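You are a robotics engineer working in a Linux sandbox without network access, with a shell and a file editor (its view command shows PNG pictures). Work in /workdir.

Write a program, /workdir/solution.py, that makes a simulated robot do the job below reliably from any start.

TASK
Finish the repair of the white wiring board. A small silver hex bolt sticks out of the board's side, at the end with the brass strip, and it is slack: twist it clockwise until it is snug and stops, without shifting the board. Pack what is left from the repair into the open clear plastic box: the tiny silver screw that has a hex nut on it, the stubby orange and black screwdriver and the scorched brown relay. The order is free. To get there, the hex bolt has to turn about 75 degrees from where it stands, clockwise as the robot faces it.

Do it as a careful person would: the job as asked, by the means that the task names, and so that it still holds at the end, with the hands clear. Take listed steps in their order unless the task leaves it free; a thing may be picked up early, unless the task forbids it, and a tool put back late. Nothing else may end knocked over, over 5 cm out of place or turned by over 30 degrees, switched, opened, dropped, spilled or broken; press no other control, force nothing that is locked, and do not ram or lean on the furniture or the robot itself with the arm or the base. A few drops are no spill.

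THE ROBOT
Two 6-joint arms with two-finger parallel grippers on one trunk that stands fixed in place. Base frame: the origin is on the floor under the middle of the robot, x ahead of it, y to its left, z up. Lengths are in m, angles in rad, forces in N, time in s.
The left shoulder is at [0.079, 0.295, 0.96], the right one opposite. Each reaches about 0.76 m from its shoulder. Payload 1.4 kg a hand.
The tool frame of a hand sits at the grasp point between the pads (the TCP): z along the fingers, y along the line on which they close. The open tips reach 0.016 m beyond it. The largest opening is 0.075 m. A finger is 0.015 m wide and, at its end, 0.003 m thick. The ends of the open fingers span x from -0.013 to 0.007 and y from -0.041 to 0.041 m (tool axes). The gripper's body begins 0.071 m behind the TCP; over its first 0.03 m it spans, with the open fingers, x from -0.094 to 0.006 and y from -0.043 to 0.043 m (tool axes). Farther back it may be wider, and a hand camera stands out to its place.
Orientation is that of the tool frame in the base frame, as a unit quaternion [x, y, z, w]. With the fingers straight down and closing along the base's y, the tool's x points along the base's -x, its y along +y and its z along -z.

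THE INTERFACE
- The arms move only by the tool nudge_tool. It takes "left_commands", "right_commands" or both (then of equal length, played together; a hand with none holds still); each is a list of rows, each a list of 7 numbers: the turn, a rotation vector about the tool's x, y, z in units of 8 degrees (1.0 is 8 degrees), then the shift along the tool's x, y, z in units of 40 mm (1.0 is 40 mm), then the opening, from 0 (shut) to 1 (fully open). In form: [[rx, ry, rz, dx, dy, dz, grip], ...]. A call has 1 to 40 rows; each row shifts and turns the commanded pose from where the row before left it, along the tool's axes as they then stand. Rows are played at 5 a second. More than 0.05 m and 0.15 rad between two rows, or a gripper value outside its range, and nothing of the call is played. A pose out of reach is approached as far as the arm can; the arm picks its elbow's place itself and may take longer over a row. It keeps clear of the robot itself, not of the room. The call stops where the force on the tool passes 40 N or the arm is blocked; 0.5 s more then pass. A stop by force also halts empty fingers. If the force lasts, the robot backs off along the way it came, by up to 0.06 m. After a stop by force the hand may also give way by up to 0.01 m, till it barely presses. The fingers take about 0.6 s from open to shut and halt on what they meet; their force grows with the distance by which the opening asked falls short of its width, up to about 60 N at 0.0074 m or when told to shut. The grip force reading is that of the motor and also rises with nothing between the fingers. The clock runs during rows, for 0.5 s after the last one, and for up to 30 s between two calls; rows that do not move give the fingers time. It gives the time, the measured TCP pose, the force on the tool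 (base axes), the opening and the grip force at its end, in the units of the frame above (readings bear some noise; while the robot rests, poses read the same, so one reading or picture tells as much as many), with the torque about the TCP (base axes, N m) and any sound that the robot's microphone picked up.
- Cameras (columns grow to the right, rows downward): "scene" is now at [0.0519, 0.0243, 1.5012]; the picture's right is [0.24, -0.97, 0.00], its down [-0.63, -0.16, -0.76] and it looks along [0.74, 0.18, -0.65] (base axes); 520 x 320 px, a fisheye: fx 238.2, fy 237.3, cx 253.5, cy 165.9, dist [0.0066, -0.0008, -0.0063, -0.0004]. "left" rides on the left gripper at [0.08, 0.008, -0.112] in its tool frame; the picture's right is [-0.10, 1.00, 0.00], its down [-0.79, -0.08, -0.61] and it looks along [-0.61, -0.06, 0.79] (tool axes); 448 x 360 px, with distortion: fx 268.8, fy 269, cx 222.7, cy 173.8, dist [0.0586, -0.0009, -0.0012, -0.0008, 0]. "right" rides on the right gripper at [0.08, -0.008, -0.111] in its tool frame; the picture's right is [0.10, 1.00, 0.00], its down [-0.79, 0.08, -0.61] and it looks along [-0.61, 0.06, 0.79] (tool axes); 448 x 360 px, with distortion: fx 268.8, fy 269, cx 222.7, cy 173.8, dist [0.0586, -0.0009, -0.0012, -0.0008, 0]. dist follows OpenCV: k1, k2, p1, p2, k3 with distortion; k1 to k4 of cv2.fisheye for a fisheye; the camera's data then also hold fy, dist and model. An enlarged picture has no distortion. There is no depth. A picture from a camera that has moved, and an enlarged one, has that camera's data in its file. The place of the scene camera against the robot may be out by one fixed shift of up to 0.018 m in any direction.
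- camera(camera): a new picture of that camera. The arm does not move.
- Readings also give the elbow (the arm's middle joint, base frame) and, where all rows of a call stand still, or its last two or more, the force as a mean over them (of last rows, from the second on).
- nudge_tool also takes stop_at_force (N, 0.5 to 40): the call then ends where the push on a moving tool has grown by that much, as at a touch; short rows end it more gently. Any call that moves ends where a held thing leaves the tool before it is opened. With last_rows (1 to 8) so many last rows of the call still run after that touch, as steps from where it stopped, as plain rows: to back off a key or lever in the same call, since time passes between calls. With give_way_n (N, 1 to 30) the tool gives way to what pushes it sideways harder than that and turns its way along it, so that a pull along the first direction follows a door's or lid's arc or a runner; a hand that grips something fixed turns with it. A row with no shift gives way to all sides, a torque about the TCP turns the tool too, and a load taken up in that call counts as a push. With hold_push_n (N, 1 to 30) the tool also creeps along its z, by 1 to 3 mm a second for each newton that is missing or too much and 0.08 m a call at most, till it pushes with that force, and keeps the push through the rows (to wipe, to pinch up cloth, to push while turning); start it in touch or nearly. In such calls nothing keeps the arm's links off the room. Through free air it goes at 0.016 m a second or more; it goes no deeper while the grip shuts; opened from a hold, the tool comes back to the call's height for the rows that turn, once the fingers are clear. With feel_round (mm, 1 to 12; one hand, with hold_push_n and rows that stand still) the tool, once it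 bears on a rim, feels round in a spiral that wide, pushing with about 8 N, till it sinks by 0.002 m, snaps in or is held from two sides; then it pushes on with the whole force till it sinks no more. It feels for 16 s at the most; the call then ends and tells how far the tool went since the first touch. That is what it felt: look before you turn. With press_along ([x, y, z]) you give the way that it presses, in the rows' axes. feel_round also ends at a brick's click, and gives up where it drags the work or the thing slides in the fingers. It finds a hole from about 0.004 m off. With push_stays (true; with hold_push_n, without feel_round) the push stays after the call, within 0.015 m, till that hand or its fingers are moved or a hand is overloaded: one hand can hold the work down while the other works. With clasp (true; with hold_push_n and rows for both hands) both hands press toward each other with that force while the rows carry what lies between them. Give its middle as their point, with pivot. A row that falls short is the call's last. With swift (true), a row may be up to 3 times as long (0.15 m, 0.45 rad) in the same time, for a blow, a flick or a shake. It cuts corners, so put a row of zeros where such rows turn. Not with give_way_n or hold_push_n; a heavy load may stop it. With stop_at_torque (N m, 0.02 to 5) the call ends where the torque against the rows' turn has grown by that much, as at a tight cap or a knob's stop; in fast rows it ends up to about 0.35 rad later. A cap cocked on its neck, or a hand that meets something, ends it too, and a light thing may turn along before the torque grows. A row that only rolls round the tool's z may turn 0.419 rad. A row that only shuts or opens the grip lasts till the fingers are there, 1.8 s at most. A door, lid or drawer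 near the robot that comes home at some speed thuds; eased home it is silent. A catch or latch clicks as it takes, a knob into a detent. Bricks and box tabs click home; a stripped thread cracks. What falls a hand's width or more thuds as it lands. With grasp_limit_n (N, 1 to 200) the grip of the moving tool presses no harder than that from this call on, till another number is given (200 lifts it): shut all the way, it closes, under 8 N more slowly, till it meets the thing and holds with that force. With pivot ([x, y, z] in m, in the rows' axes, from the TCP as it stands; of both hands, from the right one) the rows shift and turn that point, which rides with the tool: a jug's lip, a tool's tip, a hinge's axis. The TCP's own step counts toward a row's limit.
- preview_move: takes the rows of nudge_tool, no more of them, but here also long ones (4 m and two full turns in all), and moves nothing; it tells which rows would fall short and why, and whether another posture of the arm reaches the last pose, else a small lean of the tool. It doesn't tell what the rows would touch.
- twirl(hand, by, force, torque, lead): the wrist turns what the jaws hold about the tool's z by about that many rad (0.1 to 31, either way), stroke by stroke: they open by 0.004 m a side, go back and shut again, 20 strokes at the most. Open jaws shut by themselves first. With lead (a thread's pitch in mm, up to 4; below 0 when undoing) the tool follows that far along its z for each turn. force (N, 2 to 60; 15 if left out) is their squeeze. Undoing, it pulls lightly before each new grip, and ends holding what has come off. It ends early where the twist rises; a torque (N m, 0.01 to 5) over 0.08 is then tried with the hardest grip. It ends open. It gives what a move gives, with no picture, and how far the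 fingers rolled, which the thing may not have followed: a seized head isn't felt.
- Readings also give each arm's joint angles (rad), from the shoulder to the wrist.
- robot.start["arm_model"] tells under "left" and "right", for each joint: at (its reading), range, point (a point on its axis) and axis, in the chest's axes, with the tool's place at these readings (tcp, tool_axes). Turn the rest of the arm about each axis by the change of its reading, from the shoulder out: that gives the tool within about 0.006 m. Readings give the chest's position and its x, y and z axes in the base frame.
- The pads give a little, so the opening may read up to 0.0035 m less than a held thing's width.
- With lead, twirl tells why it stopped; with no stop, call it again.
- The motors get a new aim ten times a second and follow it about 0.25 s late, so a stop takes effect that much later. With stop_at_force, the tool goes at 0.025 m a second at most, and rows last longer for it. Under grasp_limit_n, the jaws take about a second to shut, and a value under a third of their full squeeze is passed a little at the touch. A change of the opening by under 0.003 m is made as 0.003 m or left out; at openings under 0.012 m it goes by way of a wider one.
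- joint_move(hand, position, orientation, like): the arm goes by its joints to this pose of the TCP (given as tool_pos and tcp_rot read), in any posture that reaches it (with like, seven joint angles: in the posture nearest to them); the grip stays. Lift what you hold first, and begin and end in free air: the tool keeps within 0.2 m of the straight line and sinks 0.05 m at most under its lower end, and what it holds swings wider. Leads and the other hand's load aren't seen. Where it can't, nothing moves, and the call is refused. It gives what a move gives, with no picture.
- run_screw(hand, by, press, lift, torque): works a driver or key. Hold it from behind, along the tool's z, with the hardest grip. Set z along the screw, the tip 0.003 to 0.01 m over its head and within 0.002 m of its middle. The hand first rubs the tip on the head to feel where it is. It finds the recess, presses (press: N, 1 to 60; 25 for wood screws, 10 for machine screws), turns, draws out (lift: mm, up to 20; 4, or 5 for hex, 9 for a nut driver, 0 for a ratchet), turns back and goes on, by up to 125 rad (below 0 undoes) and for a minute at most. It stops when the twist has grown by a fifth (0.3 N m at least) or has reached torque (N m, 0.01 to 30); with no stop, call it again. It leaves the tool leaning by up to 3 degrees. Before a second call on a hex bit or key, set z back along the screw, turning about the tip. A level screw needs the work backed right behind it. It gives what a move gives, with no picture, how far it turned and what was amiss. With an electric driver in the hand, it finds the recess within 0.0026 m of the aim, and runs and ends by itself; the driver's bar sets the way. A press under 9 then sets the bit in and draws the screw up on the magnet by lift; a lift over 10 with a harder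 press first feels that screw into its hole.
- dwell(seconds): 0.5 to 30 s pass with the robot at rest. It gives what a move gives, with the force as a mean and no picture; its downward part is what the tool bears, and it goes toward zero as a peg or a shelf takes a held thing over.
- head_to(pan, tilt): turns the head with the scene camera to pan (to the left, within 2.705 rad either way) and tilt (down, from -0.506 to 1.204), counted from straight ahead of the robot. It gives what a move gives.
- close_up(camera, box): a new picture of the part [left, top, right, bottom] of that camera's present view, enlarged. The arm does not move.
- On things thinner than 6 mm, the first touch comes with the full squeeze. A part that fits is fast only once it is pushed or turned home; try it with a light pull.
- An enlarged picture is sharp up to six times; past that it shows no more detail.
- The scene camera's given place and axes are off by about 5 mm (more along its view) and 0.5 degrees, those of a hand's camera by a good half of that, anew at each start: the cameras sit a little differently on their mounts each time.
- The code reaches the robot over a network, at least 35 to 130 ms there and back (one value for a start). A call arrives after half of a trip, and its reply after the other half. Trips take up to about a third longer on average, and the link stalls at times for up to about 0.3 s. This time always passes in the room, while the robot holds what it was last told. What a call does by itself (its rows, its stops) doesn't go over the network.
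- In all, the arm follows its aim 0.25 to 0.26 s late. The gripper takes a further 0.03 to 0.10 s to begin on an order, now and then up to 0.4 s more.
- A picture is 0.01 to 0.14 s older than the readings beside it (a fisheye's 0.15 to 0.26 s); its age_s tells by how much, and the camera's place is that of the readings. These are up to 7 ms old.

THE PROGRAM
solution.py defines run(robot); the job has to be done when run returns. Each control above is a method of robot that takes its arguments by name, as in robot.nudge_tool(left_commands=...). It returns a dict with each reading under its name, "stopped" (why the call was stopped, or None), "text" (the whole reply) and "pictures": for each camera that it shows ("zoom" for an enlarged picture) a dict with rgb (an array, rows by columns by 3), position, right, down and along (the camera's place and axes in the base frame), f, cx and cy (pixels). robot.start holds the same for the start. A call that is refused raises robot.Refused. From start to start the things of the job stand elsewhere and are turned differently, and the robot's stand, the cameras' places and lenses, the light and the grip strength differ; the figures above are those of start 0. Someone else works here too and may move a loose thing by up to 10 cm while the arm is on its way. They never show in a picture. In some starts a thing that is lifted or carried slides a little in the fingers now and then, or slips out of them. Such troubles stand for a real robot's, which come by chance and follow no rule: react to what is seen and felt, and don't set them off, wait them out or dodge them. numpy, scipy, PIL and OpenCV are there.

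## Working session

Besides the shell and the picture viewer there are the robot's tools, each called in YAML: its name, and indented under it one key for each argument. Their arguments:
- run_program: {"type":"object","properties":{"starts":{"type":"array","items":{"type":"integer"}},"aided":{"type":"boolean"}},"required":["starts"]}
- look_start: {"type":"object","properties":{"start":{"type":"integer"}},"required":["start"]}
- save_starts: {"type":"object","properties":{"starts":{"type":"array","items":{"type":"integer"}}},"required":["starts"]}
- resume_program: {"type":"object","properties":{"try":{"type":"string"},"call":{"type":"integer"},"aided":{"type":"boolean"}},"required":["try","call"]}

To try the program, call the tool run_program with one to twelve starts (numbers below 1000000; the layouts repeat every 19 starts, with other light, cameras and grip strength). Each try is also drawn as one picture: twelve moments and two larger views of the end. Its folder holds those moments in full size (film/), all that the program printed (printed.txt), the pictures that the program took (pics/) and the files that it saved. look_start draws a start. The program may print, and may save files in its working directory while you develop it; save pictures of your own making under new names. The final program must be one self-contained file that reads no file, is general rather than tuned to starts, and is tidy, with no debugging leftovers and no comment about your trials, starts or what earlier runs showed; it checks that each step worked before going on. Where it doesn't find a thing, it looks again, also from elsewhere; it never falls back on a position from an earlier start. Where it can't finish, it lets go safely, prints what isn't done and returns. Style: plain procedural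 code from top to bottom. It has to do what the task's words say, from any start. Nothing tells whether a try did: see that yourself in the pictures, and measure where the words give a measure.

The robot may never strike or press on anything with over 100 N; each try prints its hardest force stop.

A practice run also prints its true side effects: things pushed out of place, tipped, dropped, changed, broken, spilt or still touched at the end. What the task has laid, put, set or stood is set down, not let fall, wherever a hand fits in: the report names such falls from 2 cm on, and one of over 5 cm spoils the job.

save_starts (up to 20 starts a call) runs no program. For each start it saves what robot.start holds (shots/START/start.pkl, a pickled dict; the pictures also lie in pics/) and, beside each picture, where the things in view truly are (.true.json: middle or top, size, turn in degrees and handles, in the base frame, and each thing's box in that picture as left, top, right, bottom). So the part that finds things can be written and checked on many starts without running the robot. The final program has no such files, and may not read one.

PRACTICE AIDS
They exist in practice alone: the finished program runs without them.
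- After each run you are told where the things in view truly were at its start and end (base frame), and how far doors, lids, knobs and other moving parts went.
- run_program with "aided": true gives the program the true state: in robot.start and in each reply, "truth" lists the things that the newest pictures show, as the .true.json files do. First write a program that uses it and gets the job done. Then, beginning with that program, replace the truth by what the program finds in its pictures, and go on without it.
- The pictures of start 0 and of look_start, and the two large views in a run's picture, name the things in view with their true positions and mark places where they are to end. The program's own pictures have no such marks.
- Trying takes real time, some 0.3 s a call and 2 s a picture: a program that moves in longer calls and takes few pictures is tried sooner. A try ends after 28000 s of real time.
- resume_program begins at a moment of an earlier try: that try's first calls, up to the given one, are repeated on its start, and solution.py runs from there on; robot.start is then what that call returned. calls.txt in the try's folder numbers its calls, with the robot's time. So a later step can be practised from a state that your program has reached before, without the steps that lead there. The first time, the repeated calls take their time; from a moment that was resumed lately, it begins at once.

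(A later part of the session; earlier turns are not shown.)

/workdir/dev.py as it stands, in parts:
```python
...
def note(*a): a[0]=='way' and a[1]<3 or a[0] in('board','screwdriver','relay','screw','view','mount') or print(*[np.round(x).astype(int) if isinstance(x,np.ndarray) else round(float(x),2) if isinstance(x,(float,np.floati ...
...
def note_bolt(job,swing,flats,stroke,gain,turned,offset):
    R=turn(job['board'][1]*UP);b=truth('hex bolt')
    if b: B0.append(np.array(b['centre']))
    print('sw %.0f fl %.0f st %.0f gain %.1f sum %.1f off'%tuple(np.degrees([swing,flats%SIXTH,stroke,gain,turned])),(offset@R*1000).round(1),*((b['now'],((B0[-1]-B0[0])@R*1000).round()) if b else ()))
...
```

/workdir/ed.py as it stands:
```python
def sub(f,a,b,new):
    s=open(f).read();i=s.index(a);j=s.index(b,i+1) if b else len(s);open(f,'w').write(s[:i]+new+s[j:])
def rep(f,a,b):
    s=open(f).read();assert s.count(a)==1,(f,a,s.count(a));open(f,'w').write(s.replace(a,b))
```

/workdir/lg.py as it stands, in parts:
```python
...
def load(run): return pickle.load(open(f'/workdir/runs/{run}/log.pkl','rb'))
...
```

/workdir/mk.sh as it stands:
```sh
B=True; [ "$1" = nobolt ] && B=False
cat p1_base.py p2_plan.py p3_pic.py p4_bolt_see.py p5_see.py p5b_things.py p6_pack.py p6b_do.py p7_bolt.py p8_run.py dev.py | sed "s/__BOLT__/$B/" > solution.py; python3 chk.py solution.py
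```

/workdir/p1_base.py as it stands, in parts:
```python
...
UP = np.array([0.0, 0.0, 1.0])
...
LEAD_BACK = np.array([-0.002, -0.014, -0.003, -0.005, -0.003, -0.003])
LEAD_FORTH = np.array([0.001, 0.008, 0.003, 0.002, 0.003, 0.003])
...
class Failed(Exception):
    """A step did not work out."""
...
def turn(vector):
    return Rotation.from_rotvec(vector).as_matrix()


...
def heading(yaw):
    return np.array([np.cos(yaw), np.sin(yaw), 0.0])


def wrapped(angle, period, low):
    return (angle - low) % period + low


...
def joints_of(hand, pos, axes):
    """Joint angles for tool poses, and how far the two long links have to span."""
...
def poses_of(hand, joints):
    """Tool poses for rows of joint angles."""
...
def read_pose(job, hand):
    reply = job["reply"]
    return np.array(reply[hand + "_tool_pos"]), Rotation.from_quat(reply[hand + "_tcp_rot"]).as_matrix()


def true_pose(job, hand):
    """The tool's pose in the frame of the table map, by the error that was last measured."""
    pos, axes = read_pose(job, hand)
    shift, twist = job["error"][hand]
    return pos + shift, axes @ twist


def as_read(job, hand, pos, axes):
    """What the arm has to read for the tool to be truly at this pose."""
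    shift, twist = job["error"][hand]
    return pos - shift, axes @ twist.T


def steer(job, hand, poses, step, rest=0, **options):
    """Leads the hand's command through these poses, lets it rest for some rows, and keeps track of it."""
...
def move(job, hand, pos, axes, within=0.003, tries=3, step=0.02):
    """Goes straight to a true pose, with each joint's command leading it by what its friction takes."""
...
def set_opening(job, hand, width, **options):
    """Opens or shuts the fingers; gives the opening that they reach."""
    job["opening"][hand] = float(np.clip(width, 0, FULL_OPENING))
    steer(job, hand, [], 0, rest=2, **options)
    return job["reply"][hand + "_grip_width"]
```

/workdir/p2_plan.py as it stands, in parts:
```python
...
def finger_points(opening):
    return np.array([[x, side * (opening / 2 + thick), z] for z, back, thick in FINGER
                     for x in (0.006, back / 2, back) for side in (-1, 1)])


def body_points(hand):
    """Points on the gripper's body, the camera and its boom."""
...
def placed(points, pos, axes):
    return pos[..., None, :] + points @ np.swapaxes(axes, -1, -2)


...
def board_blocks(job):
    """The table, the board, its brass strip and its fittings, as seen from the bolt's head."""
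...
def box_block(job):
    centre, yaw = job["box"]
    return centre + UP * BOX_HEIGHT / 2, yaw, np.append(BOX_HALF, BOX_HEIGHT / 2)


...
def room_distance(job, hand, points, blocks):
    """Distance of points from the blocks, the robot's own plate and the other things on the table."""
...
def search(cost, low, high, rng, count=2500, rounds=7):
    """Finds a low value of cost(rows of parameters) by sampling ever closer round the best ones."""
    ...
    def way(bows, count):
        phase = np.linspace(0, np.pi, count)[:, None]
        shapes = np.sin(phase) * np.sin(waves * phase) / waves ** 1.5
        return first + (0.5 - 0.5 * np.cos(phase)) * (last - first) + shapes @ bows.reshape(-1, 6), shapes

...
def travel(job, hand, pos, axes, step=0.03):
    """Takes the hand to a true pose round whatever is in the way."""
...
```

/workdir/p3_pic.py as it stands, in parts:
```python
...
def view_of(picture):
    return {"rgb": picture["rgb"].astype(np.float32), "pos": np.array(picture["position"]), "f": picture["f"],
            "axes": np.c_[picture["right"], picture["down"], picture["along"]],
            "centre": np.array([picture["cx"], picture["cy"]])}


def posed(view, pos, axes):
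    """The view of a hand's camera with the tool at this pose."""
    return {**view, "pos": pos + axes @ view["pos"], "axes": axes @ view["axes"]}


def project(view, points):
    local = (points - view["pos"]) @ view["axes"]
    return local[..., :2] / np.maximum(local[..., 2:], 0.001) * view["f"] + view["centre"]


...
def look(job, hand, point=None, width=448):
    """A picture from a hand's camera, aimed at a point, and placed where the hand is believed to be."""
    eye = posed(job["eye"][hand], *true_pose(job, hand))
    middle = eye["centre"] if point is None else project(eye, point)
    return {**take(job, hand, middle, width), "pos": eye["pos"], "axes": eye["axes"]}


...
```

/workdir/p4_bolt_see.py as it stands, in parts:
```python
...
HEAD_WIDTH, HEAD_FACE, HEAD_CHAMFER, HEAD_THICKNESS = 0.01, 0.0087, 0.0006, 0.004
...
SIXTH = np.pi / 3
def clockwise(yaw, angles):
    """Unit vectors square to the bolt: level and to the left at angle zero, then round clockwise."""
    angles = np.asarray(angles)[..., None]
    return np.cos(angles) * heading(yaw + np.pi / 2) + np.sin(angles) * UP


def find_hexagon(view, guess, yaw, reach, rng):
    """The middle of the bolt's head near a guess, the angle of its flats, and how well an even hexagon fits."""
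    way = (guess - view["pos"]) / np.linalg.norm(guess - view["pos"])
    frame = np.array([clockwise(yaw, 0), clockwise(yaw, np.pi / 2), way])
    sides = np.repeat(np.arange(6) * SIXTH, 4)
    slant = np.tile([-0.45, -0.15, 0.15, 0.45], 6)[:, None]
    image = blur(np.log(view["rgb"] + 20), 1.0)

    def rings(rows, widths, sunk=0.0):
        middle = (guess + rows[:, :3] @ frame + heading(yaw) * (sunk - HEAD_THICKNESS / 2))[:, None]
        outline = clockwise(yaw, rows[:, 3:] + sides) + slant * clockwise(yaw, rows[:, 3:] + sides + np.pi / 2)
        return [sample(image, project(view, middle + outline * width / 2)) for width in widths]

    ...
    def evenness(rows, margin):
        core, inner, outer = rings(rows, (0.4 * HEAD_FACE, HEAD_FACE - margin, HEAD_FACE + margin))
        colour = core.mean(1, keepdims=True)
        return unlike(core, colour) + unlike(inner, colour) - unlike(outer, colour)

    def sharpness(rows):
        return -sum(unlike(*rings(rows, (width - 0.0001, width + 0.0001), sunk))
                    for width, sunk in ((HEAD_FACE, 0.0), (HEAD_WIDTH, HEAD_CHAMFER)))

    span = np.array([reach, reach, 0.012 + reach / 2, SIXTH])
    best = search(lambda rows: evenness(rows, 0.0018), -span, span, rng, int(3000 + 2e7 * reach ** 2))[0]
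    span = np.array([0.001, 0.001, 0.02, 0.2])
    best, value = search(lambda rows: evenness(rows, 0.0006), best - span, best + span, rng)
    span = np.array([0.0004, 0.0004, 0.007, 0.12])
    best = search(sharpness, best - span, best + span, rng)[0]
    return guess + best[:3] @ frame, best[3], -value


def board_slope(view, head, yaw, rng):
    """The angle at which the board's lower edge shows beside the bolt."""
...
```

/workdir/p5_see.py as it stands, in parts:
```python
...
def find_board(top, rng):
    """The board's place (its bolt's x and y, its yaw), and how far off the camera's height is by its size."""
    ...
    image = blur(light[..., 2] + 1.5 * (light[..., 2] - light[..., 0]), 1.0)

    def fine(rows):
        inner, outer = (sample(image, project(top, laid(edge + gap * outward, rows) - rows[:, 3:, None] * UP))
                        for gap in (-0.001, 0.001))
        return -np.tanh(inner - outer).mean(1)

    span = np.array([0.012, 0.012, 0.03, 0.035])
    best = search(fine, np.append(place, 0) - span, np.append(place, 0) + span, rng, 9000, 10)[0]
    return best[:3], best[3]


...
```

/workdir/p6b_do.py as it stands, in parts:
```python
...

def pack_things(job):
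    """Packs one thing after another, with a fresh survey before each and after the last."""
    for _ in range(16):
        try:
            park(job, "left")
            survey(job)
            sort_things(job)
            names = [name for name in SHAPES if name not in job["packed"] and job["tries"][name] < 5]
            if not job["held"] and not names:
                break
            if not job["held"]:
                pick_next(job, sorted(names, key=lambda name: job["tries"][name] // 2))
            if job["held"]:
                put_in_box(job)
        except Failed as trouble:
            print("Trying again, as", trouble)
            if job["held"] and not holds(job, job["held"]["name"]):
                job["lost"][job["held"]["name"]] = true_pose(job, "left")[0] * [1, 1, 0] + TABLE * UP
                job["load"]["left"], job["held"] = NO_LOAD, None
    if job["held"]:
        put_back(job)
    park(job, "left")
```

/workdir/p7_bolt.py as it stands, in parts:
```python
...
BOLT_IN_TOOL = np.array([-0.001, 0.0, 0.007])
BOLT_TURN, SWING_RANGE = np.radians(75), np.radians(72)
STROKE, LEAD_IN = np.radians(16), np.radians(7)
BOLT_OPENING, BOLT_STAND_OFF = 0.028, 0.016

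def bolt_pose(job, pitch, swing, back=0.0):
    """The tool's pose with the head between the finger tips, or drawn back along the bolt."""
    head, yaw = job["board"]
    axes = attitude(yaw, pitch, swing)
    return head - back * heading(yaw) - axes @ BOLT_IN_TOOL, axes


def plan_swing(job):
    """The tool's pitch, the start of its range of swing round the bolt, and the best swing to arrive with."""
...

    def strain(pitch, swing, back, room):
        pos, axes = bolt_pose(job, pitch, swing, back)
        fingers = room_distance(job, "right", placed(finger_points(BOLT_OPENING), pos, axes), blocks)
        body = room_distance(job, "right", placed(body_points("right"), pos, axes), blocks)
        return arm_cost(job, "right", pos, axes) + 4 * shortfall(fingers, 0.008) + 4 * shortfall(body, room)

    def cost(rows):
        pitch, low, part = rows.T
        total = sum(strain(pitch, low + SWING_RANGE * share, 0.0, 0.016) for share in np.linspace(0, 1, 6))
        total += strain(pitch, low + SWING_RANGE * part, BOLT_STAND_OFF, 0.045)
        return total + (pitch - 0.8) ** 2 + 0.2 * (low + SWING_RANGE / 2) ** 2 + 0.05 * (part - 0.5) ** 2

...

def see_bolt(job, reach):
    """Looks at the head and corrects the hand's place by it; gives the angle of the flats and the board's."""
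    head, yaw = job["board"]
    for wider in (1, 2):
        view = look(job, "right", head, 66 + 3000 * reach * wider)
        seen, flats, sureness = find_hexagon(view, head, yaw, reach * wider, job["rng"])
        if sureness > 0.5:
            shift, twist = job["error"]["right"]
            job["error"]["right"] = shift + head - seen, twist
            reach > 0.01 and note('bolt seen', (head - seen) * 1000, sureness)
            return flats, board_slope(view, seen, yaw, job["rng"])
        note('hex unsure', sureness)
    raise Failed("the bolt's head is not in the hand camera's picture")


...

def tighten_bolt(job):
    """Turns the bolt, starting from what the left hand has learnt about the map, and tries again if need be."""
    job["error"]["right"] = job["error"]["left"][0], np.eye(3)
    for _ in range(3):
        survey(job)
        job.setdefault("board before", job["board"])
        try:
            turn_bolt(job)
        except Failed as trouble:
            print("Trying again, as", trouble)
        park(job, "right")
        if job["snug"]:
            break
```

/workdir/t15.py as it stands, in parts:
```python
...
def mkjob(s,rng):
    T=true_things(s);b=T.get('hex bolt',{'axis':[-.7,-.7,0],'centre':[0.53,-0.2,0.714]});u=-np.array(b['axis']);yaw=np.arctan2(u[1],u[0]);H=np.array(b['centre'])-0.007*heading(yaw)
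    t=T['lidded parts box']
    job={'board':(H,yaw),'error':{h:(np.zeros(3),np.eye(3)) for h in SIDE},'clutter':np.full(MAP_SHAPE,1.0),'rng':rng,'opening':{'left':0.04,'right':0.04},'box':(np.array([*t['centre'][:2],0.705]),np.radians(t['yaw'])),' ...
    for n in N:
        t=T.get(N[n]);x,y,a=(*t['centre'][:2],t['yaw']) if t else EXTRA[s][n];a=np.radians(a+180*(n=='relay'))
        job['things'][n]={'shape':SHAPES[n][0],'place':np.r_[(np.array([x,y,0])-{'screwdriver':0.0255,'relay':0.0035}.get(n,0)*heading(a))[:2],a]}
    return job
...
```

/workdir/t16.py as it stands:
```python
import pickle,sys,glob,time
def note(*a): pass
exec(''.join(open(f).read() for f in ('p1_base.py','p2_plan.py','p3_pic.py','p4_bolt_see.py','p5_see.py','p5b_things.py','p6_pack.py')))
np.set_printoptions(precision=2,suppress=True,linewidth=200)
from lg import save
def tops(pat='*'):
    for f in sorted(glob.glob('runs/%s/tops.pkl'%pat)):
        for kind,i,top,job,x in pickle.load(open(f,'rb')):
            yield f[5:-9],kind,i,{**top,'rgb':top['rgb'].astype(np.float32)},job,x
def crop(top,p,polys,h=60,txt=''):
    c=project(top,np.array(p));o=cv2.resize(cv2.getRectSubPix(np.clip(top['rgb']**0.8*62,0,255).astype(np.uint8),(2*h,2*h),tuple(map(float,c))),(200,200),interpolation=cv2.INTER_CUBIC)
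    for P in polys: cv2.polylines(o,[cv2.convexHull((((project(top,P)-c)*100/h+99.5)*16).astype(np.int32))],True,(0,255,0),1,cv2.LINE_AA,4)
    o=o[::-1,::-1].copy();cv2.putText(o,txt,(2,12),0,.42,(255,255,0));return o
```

View /workdir/v/a.png

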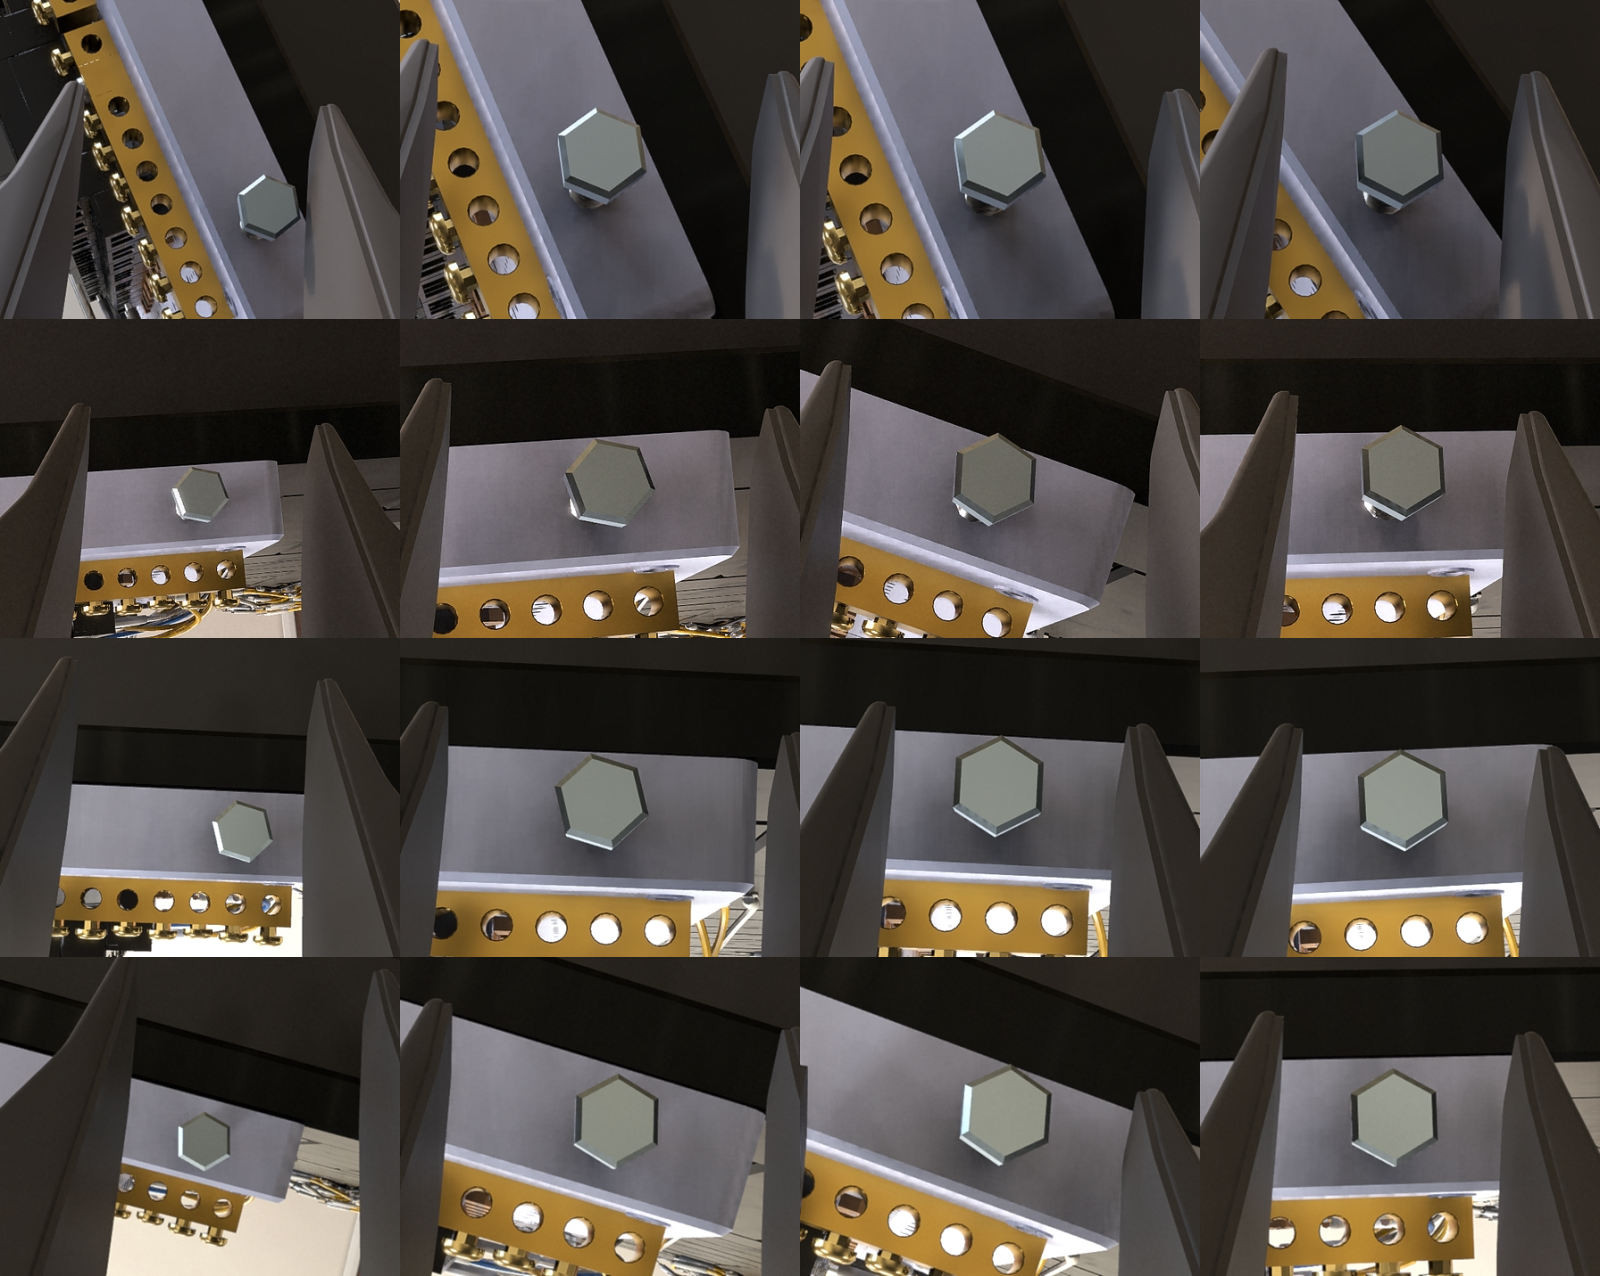

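```bash
cd /workdir && cat > t24.py <<'E'
exec(open('t16.py').read())
exec(open('p7_bolt.py').read())
rng=np.random.default_rng(1)
for run in sys.argv[1:]:
    L=pickle.load(open(f'runs/{run}/log.pkl','rb'));T=pickle.load(open(f'runs/{run}/tops.pkl','rb'))
    job=[t for t in T if t[0]=='survey'][-2][3];head,yaw=job['board']
    idx=[i for i,(t,n,kw,rr,s) in enumerate(L) if n=='close_up' and kw['camera']=='right'][2:]
    out=[];bad=[];job['error']['right']=job['error']['left'][0],np.eye(3)
    for k,i in enumerate(idx):
        job['reply']=L[i][4];eye=posed(job['eye']['right'],*true_pose(job,'right'))
        view={**view_of(L[i][3]['pictures']['zoom']),'pos':eye['pos'],'axes':eye['axes']}
        seen,fl,su=find_hexagon(view,head,yaw,0.02 if k==0 else 0.008,rng);out.append(su)
        job['error']['right']=job['error']['right'][0]+head-seen,np.eye(3)
        if k<4:
            v=dict(view);c=project(view,seen);m=cv2.circle(np.zeros(v['rgb'].shape[:2],np.uint8),tuple(c.astype(int).tolist()),int(view['f']*0.008/0.14),1,-1)
            v['rgb']=cv2.inpaint(v['rgb'].astype(np.uint8),m,3,cv2.INPAINT_TELEA).astype(np.float32)
            bad.append(find_hexagon(v,head,yaw,0.025 if k==0 else 0.016,rng)[2])
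    print(run,np.array(out),'wrong',np.array(bad))
E
time python3 t24.py 014_start1 014_start14 014_start9 014_start16
```

```text
014_start1 [0.6512 0.8689 0.856  0.8322 0.7317 0.7648 0.8897 0.8805 0.8986 0.8328 0.8273 0.8486] wrong [0.2763 0.283  0.3116 0.2699]
014_start14 [0.3958 0.5835 0.6463 0.7412 0.7306 0.8718 0.6483 0.7435 0.7567 0.5747 0.8123 0.7495 0.7482 0.7797] wrong [0.2641 0.2735 0.3304 0.3186]
014_start9 [0.52   0.8252 0.8256 0.8619 0.8734 0.7926 0.7834 0.7799 0.781  0.834  0.8369 0.8485] wrong [0.2556 0.3248 0.3407 0.3413]
014_start16 [0.781  0.807  0.8723 0.8458 0.855  0.8363 0.8322 0.7755 0.5984 0.7654 0.8125 0.8969 0.8939 0.9177 0.8271 0.7755] wrong [0.4598 0.2996 0.3211 0.3258]
real	0m14.330s
user	0m13.230s
sys	0m1.109s
```

```bash
cd /workdir && cp p4_bolt_see.py p4_old.py && python3 - <<'E'
from ed import *
rep('p4_bolt_see.py','''    best, value = search(lambda rows: evenness(rows, 0.0006), best - span, best + span, rng)
''','''    best = search(lambda rows: evenness(rows, 0.0006), best - span, best + span, rng)[0]
''')
rep('p4_bolt_see.py','''    return guess + best[:3] @ frame, best[3], -value
''','''    inner, chamfer = rings(best[None], (HEAD_FACE - 0.0005, HEAD_FACE + 0.0005))
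    around = rings(best[None], (HEAD_WIDTH + 0.0006,), HEAD_CHAMFER)[0]
    steps = np.linalg.norm([inner - chamfer, chamfer - around], axis=-1).max(0).reshape(6, -1)
    spread = np.linalg.norm(inner - inner.mean(1), axis=-1).mean()
    return guess + best[:3] @ frame, best[3], np.tanh(np.median(steps, 1) / (0.08 + 2 * spread)).prod()
''')
E
sed -i 's/np.array(out),.wrong.,np.array(bad)/np.array(out).round(2),"wrong",np.array(bad).round(2)/; s/if k<4:/if k<7:/' t24.py; time python3 t24.py 014_start1 014_start14 014_start9 014_start16
```

```text
014_start1 [0.78 0.98 0.98 0.98 0.78 0.87 1.   1.   1.   1.   1.   1.  ] wrong [0.27 0.04 0.05 0.01 0.01 0.01 0.01]
014_start14 [0.21 0.68 0.79 0.92 1.   1.   0.86 0.97 0.98 0.83 0.98 1.   1.   1.  ] wrong [0.   0.   0.02 0.09 0.13 0.   0.01]
014_start9 [0.57 0.99 0.91 0.99 1.   1.   0.97 0.98 0.95 0.83 0.98 0.99] wrong [0.   0.01 0.   0.   0.03 0.01 0.01]
014_start16 [0.59 0.76 1.   1.   1.   0.99 0.83 0.99 0.83 0.94 0.99 1.   1.   1.   0.82 0.96] wrong [0.   0.05 0.   0.   0.04 0.12 0.01]
real	0m16.291s
user	0m15.722s
sys	0m0.779s
```

```bash
cd /workdir && sed -i 's/np.tanh(np.median(steps, 1) \/ (0.08 + 2 \* spread)).prod()/np.r_[np.sort(np.median(steps, 1)),spread]/' p4_bolt_see.py && sed -i 's/^    print(run.*/    print(run);print(np.array(out)[[0,1,2]].round(2));print("wrong");print(np.array(bad).round(2))/' t24.py && python3 t24.py 014_start1 014_start14 014_start9 014_start16
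```

```text
014_start1
[[0.29 0.51 0.87 1.2  1.27 1.42 0.09]
 [0.37 0.38 0.93 1.19 1.3  1.32 0.03]
 [0.37 0.39 1.06 1.26 1.31 1.37 0.03]]
wrong
[[0.2  0.25 0.38 0.43 0.6  0.75 0.11]
 [0.06 0.06 0.4  1.26 2.27 6.3  0.1 ]
 [0.06 0.07 0.44 1.24 2.18 5.69 0.09]
 [0.05 0.06 0.35 1.23 2.27 6.41 0.16]
 [0.04 0.05 0.06 0.09 0.44 2.12 0.05]
 [0.05 0.05 0.07 0.1  0.48 2.18 0.05]
 [0.03 0.04 0.18 0.31 0.96 1.95 0.1 ]]
014_start14
[[0.27 0.29 0.41 0.61 0.78 0.9  0.17]
 [0.12 0.25 0.7  0.9  1.11 1.52 0.03]
 [0.24 0.28 0.34 0.42 1.64 1.93 0.04]]
wrong
[[0.01 0.02 0.02 0.21 0.44 0.82 0.17]
 [0.03 0.03 0.04 0.05 0.77 2.43 0.08]
 [0.02 0.05 0.33 0.56 0.88 2.25 0.05]
 [0.1  0.1  0.17 0.81 2.44 3.35 0.09]
 [0.11 0.12 0.14 0.44 1.84 2.56 0.07]
 [0.02 0.03 0.06 0.08 0.19 0.97 0.11]
 [0.05 0.05 0.12 0.21 0.64 0.79 0.11]]
014_start9
[[0.21 0.53 0.88 0.9  1.   1.25 0.11]
 [0.26 0.48 0.9  1.1  1.19 1.48 0.01]
 [0.15 0.46 0.92 1.06 1.15 1.48 0.01]]
wrong
[[0.03 0.08 0.15 0.16 0.26 1.09 0.24]
 [0.04 0.05 0.12 0.89 1.64 2.37 0.15]
 [0.04 0.06 0.68 0.88 1.13 1.97 0.62]
 [0.03 0.05 0.06 0.22 0.92 2.07 0.16]
 [0.05 0.07 0.12 0.17 2.16 6.1  0.07]
 [0.03 0.05 0.07 1.18 1.35 6.37 0.07]
 [0.02 0.08 0.21 1.21 1.85 6.03 0.12]]
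014_start16
[[0.3  0.53 0.71 0.8  0.88 1.05 0.14]
 [0.1  0.52 0.62 1.11 1.17 1.79 0.01]
 [0.6  0.75 1.   1.24 1.4  1.72 0.03]]
wrong
[[0.01 0.01 0.74 0.97 1.39 9.58 0.51]
 [0.05 0.06 0.86 1.02 1.4  2.37 0.09]
 [0.02 0.15 0.2  3.71 6.8  6.83 0.28]
 [0.03 0.13 0.18 3.94 6.92 6.96 0.31]
 [0.03 0.06 0.21 1.02 1.17 2.07 0.06]
 [0.08 0.1  0.19 0.73 1.08 2.37 0.06]
 [0.03 0.22 0.24 0.38 1.83 7.63 0.17]]
```

```bash
cd /workdir && cat > t25.py <<'E'
exec(open('t16.py').read())
rng=np.random.default_rng(1)
last=None
for run,kind,i,top,job,x in tops(sys.argv[1]):
    if kind=='survey':
        o=[np.r_[p*[1000,1000,57.3],h*1000] for p,h in (find_board(top,rng) for _ in range(3))]
        print(run,i,np.array(o).round(1).tolist())
E
time python3 t25.py 014_start16; python3 - <<'E'
import json,glob
for s in (16,):
    for f in glob.glob(f'/workdir/shots/{s}/**/*scene*.true.json',recursive=True):
        for t in json.load(open(f)):
            if 'bolt' in t['name'] or 'board' in t['name']: print(t)
E
```

```text
014_start16 22 [[632.3, -237.0, 40.3, 0.1], [632.3, -237.1, 40.3, 0.2], [632.4, -237.0, 40.3, 0.2]]
014_start16 57 [[632.3, -237.2, 40.4, 0.1], [632.3, -237.0, 40.3, 0.2], [632.4, -237.2, 40.4, 0.1]]
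014_start16 79 [[632.5, -236.9, 40.3, 0.2], [632.3, -237.0, 40.3, 0.2], [632.4, -237.0, 40.3, 0.1]]
014_start16 100 [[632.2, -237.0, 40.3, 0.1], [632.2, -237.0, 40.3, 0.0], [632.5, -237.1, 40.3, 0.3]]
014_start16 133 [[632.4, -237.0, 40.3, 0.2], [632.2, -237.0, 40.3, 0.1], [632.3, -237.1, 40.3, 0.1]]
014_start16 167 [[631.9, -237.2, 40.4, -0.2], [632.2, -237.1, 40.3, 0.1], [632.3, -237.0, 40.3, 0.1]]
014_start16 176 [[632.5, -237.0, 40.3, 0.3], [632.4, -237.0, 40.3, 0.2], [632.3, -237.0, 40.3, 0.1]]
014_start16 243 [[624.7, -238.2, 40.5, -4.7], [630.6, -238.1, 40.5, -0.3], [630.5, -238.0, 40.5, -0.4]]
real	0m18.275s
user	0m18.130s
sys	0m0.922s
Traceback (most recent call last):
  File "<stdin>", line 5, in <module>
TypeError: string indices must be integers, not 'str'
```

```bash
cd /workdir && python3 - <<'E'
from ed import *
rep('p4_bolt_see.py','np.r_[np.sort(np.median(steps, 1)),spread]','np.tanh(np.median(steps, 1) / (0.08 + 2 * spread)).prod()')
rep('p4_bolt_see.py','how well an even hexagon fits','how clearly all six of them show')
rep('p5_see.py','''    best = search(fine, np.append(place, 0) - span, np.append(place, 0) + span, rng, 9000, 10)[0]
''','''    best = min((search(fine, np.append(place, 0) - span, np.append(place, 0) + span, rng, 6000, 10) for _ in range(3)),
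               key=lambda found: found[1])[0]
''')
rep('p7_bolt.py','BOLT_OPENING, BOLT_STAND_OFF = 0.028, 0.016','BOLT_OPENING, BOLT_STAND_OFF = 0.036, 0.016')
sub('p7_bolt.py','def see_bolt','def tighten_bolt','''def see_bolt(job):
    """Looks at the head and corrects the hand's place by it; gives the angle of the flats and the board's."""
    head, yaw = job["board"]
    guess = head
    for reach in (0.008, 0.022, 0.008, 0.035, 0.008):
        view = look(job, "right", guess, 66 + 3000 * reach)
        seen, flats, sureness = find_hexagon(view, guess, yaw, reach, job["rng"])
        (reach > 0.01 or sureness < 0.7 or np.linalg.norm(head - seen) > 0.004) and note('bolt seen', reach, (head - seen) * 1000, sureness)
        if reach < 0.01 and sureness > 0.35:
            shift, twist = job["error"]["right"]
            job["error"]["right"] = shift + head - seen, twist
            return flats, board_slope(view, seen, yaw, job["rng"])
        guess = seen if reach > 0.01 else head
    raise Failed("the bolt's head is not in the hand camera's picture")


def hand_on_bolt(job):
    """The hand's swing round the bolt, and how far it has to shift to have the head between its tips."""
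    pos, axes = true_pose(job, "right")
    head, yaw = job["board"]
    return np.arctan2(axes[2, 1], axes[:, 1] @ clockwise(yaw, 0)), head - pos - axes @ BOLT_IN_TOOL


def swing_round(job, pitch, swings, first=np.zeros(3), last=np.zeros(3)):
    """Swings the hand round the bolt through these angles, short of the head by an offset that runs from first to last.

    Each joint's command leads it by the lag that it showed when it last moved that way with the fingers open.
    """
    marks = [hand_on_bolt(job)[0], *swings]
    path = np.concatenate([np.linspace(a, b, int(abs(b - a) / 0.05) + 3)[1:] for a, b in zip(marks, marks[1:])])
    pos, axes = bolt_pose(job, pitch, path)
    wanted = joints_of("right", *as_read(job, "right", pos - np.linspace(first, last, len(path) + 1)[1:], axes))[0]
    forth = np.diff(wanted, axis=0, prepend=[joints_of("right", *read_pose(job, "right"))[0]]) > 0
    steer(job, "right", zip(*poses_of("right", wanted + np.where(forth, *job["leads"]))), 0.04, rest=3)
    if job["opening"]["right"]:
        lag = joints_of("right", *job["command"]["right"])[0] - joints_of("right", *read_pose(job, "right"))[0]
        job["leads"] = np.where([forth[-1], ~forth[-1]], np.clip(lag, -0.04, 0.04), job["leads"])


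def rehearse(job, pitch, start):
    """Goes through a stroke with open fingers till they stay centred on the head; gives the offsets for the stroke."""
    for attempt in range(7):
        errors, offsets = [], []
        for swing in (start + STROKE, start):
            swing_round(job, pitch, [start - LEAD_IN, swing])
            see_bolt(job)
            errors.append(job["error"]["right"][0])
            offsets.append(hand_on_bolt(job)[1])
        aside = abs(offsets[1] @ true_pose(job, "right")[1][:, 1])
        note_rehearsal(job, offsets, errors, aside)
        if max(aside, np.linalg.norm(offsets[1]) / 2.5, np.linalg.norm(offsets[0]) / 4) < 0.001 + 0.0003 * attempt:
            return offsets[1], offsets[1] + errors[0] - errors[1]
    raise Failed("the fingers do not stay centred on the bolt")


def measure_turn(job):
    """Looks at the head; gives the angle of its flats and by how much it has turned since the last time."""
    flats, slope = see_bolt(job)
    gain = wrapped(flats - slope - job.get("flats", flats - slope), SIXTH, -SIXTH / 4)
    job["flats"], job["turned"] = flats - slope, job["turned"] + gain
    return flats, gain


def ratchet(job, pitch, low):
    """Turns the bolt in short strokes, so as not to drag the board, till it no longer follows the fingers."""
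    flats, stalls = measure_turn(job)[0], 0
    for _ in range(14):
        parallel = wrapped(flats, SIXTH, low + LEAD_IN - 0.2)
        start = max(parallel, low + LEAD_IN)
        first, last = rehearse(job, pitch, start)
        stroke = min(max(BOLT_TURN - job["turned"] - start + parallel, 0) + 0.11, STROKE)
        set_opening(job, "right", 0.0, grasp_limit_n=22 + 15 * stalls)
        gripped = 0.004 < job["reply"]["right_grip_width"] < 0.014
        if gripped:
            swing_round(job, pitch, [start + stroke], first, first + (last - first) * stroke / STROKE)
        set_opening(job, "right", BOLT_OPENING)
        flats, gain = measure_turn(job)
        note_bolt(job, hand_on_bolt(job)[0], flats, stroke, gain, job["turned"], hand_on_bolt(job)[1])
        stalls += gripped and gain < 0.035
        if gripped and gain < 0.035 and (job["turned"] > BOLT_TURN - 0.1 or stalls == 3):
            job["snug"] = job["turned"] > BOLT_TURN - 0.25
            return
    raise Failed("the bolt has not come to its stop")


def turn_bolt(job):
    """Takes the right hand to the bolt, turns it till it stops, and draws back the same way."""
    pitch, low, swing = plan_swing(job)
    before, axes = bolt_pose(job, pitch, swing, BOLT_STAND_OFF)
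    above = before + [max(0.38 - before[0], 0.0), 0.0, 0.1]
    job["leads"] = np.array([LEAD_FORTH, LEAD_BACK])
    set_opening(job, "right", 0.055)
    travel(job, "right", above, axes)
    try:
        travel(job, "right", before, axes, step=0.015)
        see_bolt(job)
        move(job, "right", *bolt_pose(job, pitch, swing, BOLT_STAND_OFF / 2), tries=2)
        set_opening(job, "right", BOLT_OPENING)
        ratchet(job, pitch, low)
    finally:
        set_opening(job, "right", BOLT_OPENING)
        swing_round(job, pitch, [swing], hand_on_bolt(job)[1], 0.008 * heading(job["board"][1]))
        move(job, "right", *bolt_pose(job, pitch, swing, BOLT_STAND_OFF), tries=2)
        travel(job, "right", above, axes, step=0.015)


''')
rep('dev.py',"NM={","""def note_rehearsal(job,offsets,errors,aside):
    R=turn(job['board'][1]*UP);print('  reh',*[(x@R*1000).round(1) for x in (*offsets,errors[0]-errors[1])],round(aside*1000,1))
NM={""")
E
sh mk.sh; cat t15.py | head -40; python3 - <<'E'
import json,glob
f=glob.glob('/workdir/shots/16/**/*scene*.true.json',recursive=True)[0]
d=json.load(open(f));print(d.keys());print([t for t in d['things'] if 'bolt' in t['name'] or 'board' in t['name']])
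E
grep -n "" runs/014_start14/calls.txt | sed -n '112,132p' | cut -c1-120
```

```text
unused ['NM', 'VERB', 'tag'] 1599 lines
import pickle,time,sys,json,glob
def note(*a): pass
exec(''.join(open(f).read() for f in ('p1_base.py','p2_plan.py','p3_pic.py','p4_bolt_see.py','p5_see.py','p5b_things.py','p6_pack.py','p7_bolt.py')))
np.set_printoptions(precision=3,suppress=True,linewidth=200)
from t4 import true_things
N={'screwdriver':'stubby screwdriver','relay':'scorched relay','screw':'spare screw with nut'}
EXTRA={10:{'screwdriver':(0.27,0.54,50),'screw':(0.16,0.46,0)},14:{'screwdriver':(0.22,0.6,10),'screw':(0.14,0.5,0)},15:{'screwdriver':(0.21,0.55,-65),'screw':(0.17,0.45,0)},9:{'screw':(0.215,0.39,0)}}
def mkjob(s,rng):
    T=true_things(s);b=T.get('hex bolt',{'axis':[-.7,-.7,0],'centre':[0.53,-0.2,0.714]});u=-np.array(b['axis']);yaw=np.arctan2(u[1],u[0]);H=np.array(b['centre'])-0.007*heading(yaw)
    t=T['lidded parts box']
    job={'board':(H,yaw),'error':{h:(np.zeros(3),np.eye(3)) for h in SIDE},'clutter':np.full(MAP_SHAPE,1.0),'rng':rng,'opening':{'left':0.04,'right':0.04},'box':(np.array([*t['centre'][:2],0.705]),np.radians(t['yaw'])),'reply':{},'things':{},'packed':{},'load':{h:NO_LOAD for h in SIDE},'eye':{'left':{'pos':np.array([0.08,0.008,-0.112])}}}
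    for n in N:
        t=T.get(N[n]);x,y,a=(*t['centre'][:2],t['yaw']) if t else EXTRA[s][n];a=np.radians(a+180*(n=='relay'))
        job['things'][n]={'shape':SHAPES[n][0],'place':np.r_[(np.array([x,y,0])-{'screwdriver':0.0255,'relay':0.0035}.get(n,0)*heading(a))[:2],a]}
    return job
def euler(A): return (Rotation.from_matrix(A@DOWNWARD).as_euler('ZXY',degrees=True)[[0,2,1]]*[1,-1,1]).round()
if __name__=='__main__':
  for s in map(int,sys.argv[1:]):
    job=mkjob(s,np.random.default_rng(s))
    for n in N:
        t=time.time();row,v=plan_grasp(job,n)
        if v>50: print(s,n,'no plan');continue
        th=job['things'][n];P,A,load,w=grasp_of(n,th,row);gc=grasp_cost(job,n,row)[0];job['load']['left']=load[0];del job['things'][n]
        r=plan_release(job,n,A[0]);Q,B=release_of(job,load[0],A[0],r)
        ins=np.concatenate([placed(hand_points(np.ptp(load[0,:,1])+RELEASE_GAP),Q,B),placed(load[0],Q,B)],1)
        oth=min([block_distance(ins,b).min() for o in job['packed'].values() for b in blocks_of(out_of_box(job,o))],default=0.099)
        print(s,n[:6],'%.1f g%.1f r%.1f'%(v,gc,release_cost(job,n,load[0],A[0],r)[0]),'q%d'%row[0,0],euler(A[0]),(row[0,4:]*1000).round(),'tip %.0f cam %.0f'%(1000*(placed(hand_points(w+SLACK),P,A)[...,2].min()-TABLE),1000*(placed(body_points('left'),P,A)[...,2].min()-TABLE)),'|',(r[0,:3]*1000).round(),euler(B[0]),'wall %.0f oth %.0f'%(1000*pit_distance(job,ins).min(),1000*oth),'%.0fs'%(time.time()-t))
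        M=B[0]@A[0].T;c=Q[0]+M@(np.r_[th['place'][:2],TABLE+.015]-P[0]);d=M@heading(th['place'][2])
        job['packed'][n]={'shape':th['shape'],'place':np.r_[((c-job['box'][0])@turn(job['box'][1]*UP))[:2],np.arctan2(d[1],d[0])-job['box'][1]]}
dict_keys(['time_s', 'things'])
[{'name': 'hex bolt', 'centre': [0.639, -0.236, 0.714], 'moves': 'turns', 'axis': [-0.76, -0.65, 0.0], 'pivot': [0.647, -0.23, 0.714], 'now': 75.0, 'shut_open': [0.0, 1800.0]}]
112:112 230.3 s close_up
113:113 230.4 s close_up
114:114 230.4 s close_up
115:115 230.5 s close_up
116:116 240.0 s nudge_tool
117:117 240.1 s close_up
118:118 240.1 s close_up
119:119 240.2 s close_up
120:120 240.3 s close_up
121:121 240.3 s close_up
122:122 240.4 s close_up
123:123 240.4 s close_up
124:124 240.5 s close_up
125:125 247.5 s nudge_tool
126:126 256.1 s nudge_tool
127:127 262.3 s nudge_tool
128:128 269.0 s nudge_tool
129:129 269.1 s close_up
130:130 270.8 s nudge_tool
131:131 270.8 s close_up
132:132 271.9 s nudge_tool
```

```bash
cd /workdir && cat > t26.py <<'E'
exec(open('t15.py').read().split("if __name__")[0])
for s in range(19):
    job=mkjob(s,np.random.default_rng(s));o=[]
    def note(*a): o.append(a)
    p,low,sw=plan_swing(job);bl=board_blocks(job)+[box_block(job)]
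    g=lambda sw,back,op:round(1000*float(room_distance(job,'right',placed(finger_points(op),*bolt_pose(job,p,sw,back)),bl)))
    b=lambda sw,back:round(1000*float(room_distance(job,'right',placed(body_points('right'),*bolt_pose(job,p,sw,back)),bl)))
    print(s,job['board'][0][:2],round(np.degrees(job['board'][1])),o[0][1].round(),round(o[0][2],2),'fingers',[g(low+SWING_RANGE*k,0,0.036) for k in (0,.5,1)],g(sw,0.016,0.055),g(sw,0.008,0.055),'body',[b(low+SWING_RANGE*k,0) for k in (0,.5,1)],b(sw,0.016))
E
python3 t26.py
cat > mk.sh <<'E'
B=True; P=True; [ "$1" = nobolt ] && B=False; [ "$1" = nopack ] && P=False
cat p1_base.py p2_plan.py p3_pic.py p4_bolt_see.py p5_see.py p5b_things.py p6_pack.py p6b_do.py p7_bolt.py p8_run.py dev.py | sed "s/__BOLT__/$B;PACK=$P/" > solution.py; python3 chk.py solution.py
E
sed -i 's/^        pack_things(job)/        if PACK: pack_things(job)/' p8_run.py; sh mk.sh nopack
```

```text
0 [ 0.325  -0.1529] -1 [ 40. -68. -59.] 0.77 fingers [7, 9, 8] 21 15 body [16, 25, 29] 36
1 [ 0.3    -0.1695] -4 [ 38. -69. -61.] 4.2 fingers [4, 9, 8] 18 11 body [13, 21, 24] 34
2 [ 0.319  -0.2294] -5 [ 29. -60. -60.] 6.77 fingers [4, 7, 7] 8 3 body [27, 12, 9] 22
3 [0.3927 0.0865] 41 [ 46. -36.   0.] 0.0 fingers [9, 9, 9] 25 17 body [74, 68, 49] 81
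4 [0.4236 0.0505] 40 [ 46. -36.  -0.] 0.0 fingers [9, 9, 9] 25 17 body [74, 69, 49] 81
5 [ 0.338  -0.1661] 1 [ 35. -62. -61.] 0.76 fingers [7, 8, 7] 14 9 body [28, 24, 26] 31
6 [ 0.346  -0.2123] 2 [ 32. -58. -58.] 1.03 fingers [7, 8, 7] 14 8 body [35, 32, 34] 28
7 [0.329  0.0861] 45 [ 44. -26.  11.] 0.01 fingers [9, 9, 9] 25 17 body [32, 59, 39] 58
8 [ 0.3    -0.1472] 2 [ 36. -66. -62.] 3.27 fingers [4, 8, 8] 14 7 body [18, 15, 17] 29
9 [0.3356 0.0306] 39 [ 45. -30.   6.] 0.0 fingers [9, 9, 9] 25 17 body [35, 62, 46] 53
10 [0.3382 0.1359] 46 [ 45. -31.   6.] 0.0 fingers [9, 9, 9] 25 17 body [33, 65, 48] 67
11 [ 0.5843 -0.3322] 47 [ 48. -50. -17.] 0.01 fingers [10, 9, 9] 25 17 body [58, 81, 58] 99
12 [ 0.311  -0.1667] 6 [ 36. -66. -62.] 3.83 fingers [4, 8, 8] 14 8 body [18, 15, 17] 30
13 [0.3339 0.0932] 43 [ 45. -28.   7.] 0.0 fingers [9, 9, 9] 25 17 body [33, 62, 44] 59
14 [0.3237 0.1745] 52 [ 44. -25.   9.] 0.01 fingers [9, 9, 9] 25 17 body [30, 59, 37] 66
15 [0.3225 0.1077] 49 [ 45. -23.  12.] 0.01 fingers [9, 9, 9] 25 17 body [30, 58, 35] 63
16 [ 0.6337 -0.2405] 41 [ 49. -47. -11.] 0.01 fingers [10, 9, 9] 25 17 body [65, 80, 58] 101
17 [0.3712 0.0879] 46 [ 46. -36.  -1.] 0.0 fingers [9, 9, 9] 25 17 body [58, 68, 49] 81
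18 [ 0.5251 -0.2049] 45 [ 46. -36.  -0.] 0.0 fingers [9, 9, 9] 25 17 body [74, 68, 49] 81
unused ['NM', 'VERB', 'tag'] 1599 lines
```

```bash
cd /workdir && python3 - <<'E'
from ed import *
rep('p7_bolt.py','BOLT_OPENING, BOLT_STAND_OFF = 0.036, 0.016','BOLT_OPENING, ARRIVAL_OPENING, BOLT_STAND_OFF = 0.03, 0.05, 0.016')
rep('p7_bolt.py','def strain(pitch, swing, back, room):','def strain(pitch, swing, back, opening, room):')
rep('p7_bolt.py','placed(finger_points(BOLT_OPENING), pos','placed(finger_points(opening), pos')
rep('p7_bolt.py','low + SWING_RANGE * share, 0.0, 0.016) for share in np.linspace(0, 1, 6))','low + SWING_RANGE * share / 5, 0.0, BOLT_OPENING, 0.016) for share in range(6))')
rep('p7_bolt.py','BOLT_STAND_OFF, 0.045)','BOLT_STAND_OFF, ARRIVAL_OPENING, 0.045)')
rep('p7_bolt.py','set_opening(job, "right", 0.055)','set_opening(job, "right", ARRIVAL_OPENING)')
rep('p7_bolt.py','''        move(job, "right", *bolt_pose(job, pitch, swing, BOLT_STAND_OFF / 2), tries=2)
        set_opening(job, "right", BOLT_OPENING)
''','''        move(job, "right", before, axes, tries=2)
        set_opening(job, "right", BOLT_OPENING)
        move(job, "right", *bolt_pose(job, pitch, swing, 0.003), tries=1)
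''')
rep('p7_bolt.py','''        move(job, "right", *bolt_pose(job, pitch, swing, BOLT_STAND_OFF), tries=2)
        travel''','''        move(job, "right", before, axes, tries=2)
        travel''')
E
sed -i 's/0,0.036/0,0.03/; s/0.016,0.055/0.016,0.05/; s/0.008,0.055/0.008,0.03/' t26.py; python3 t26.py | head -13; sh mk.sh nopack
```

```text
0 [ 0.325  -0.1529] -1 [ 39. -68. -60.] 0.56 fingers [7, 8, 8] 20 16 body [15, 23, 26] 35
1 [ 0.3    -0.1695] -4 [ 36. -68. -60.] 3.49 fingers [5, 8, 8] 17 16 body [14, 16, 19] 32
2 [ 0.319  -0.2294] -5 [ 29. -62. -62.] 6.05 fingers [5, 7, 7] 7 10 body [26, 12, 9] 24
3 [0.3927 0.0865] 41 [ 46. -36.   0.] 0.0 fingers [9, 9, 9] 25 17 body [74, 68, 49] 81
4 [0.4236 0.0505] 40 [ 46. -36.  -0.] 0.0 fingers [9, 9, 9] 25 17 body [74, 69, 49] 81
5 [ 0.338  -0.1661] 1 [ 39. -68. -60.] 0.51 fingers [7, 8, 8] 20 16 body [16, 27, 30] 35
6 [ 0.346  -0.2123] 2 [ 33. -61. -60.] 0.96 fingers [7, 7, 7] 13 13 body [28, 31, 33] 30
7 [0.329  0.0861] 45 [ 44. -26.  12.] 0.01 fingers [9, 9, 9] 25 17 body [32, 60, 39] 58
8 [ 0.3    -0.1472] 2 [ 38. -68.  -8.] 3.15 fingers [6, 8, 8] 24 16 body [14, 21, 24] 21
9 [0.3356 0.0306] 39 [ 45. -30.   6.] 0.0 fingers [9, 9, 9] 25 17 body [35, 62, 46] 53
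10 [0.3382 0.1359] 46 [ 45. -31.   5.] 0.0 fingers [9, 9, 9] 25 17 body [33, 65, 48] 66
11 [ 0.5843 -0.3322] 47 [ 48. -50. -17.] 0.01 fingers [9, 9, 9] 25 17 body [58, 81, 58] 99
12 [ 0.311  -0.1667] 6 [ 35. -67. -61.] 3.24 fingers [5, 8, 7] 15 15 body [17, 14, 17] 30
unused ['NM', 'VERB', 'tag'] 1600 lines
```

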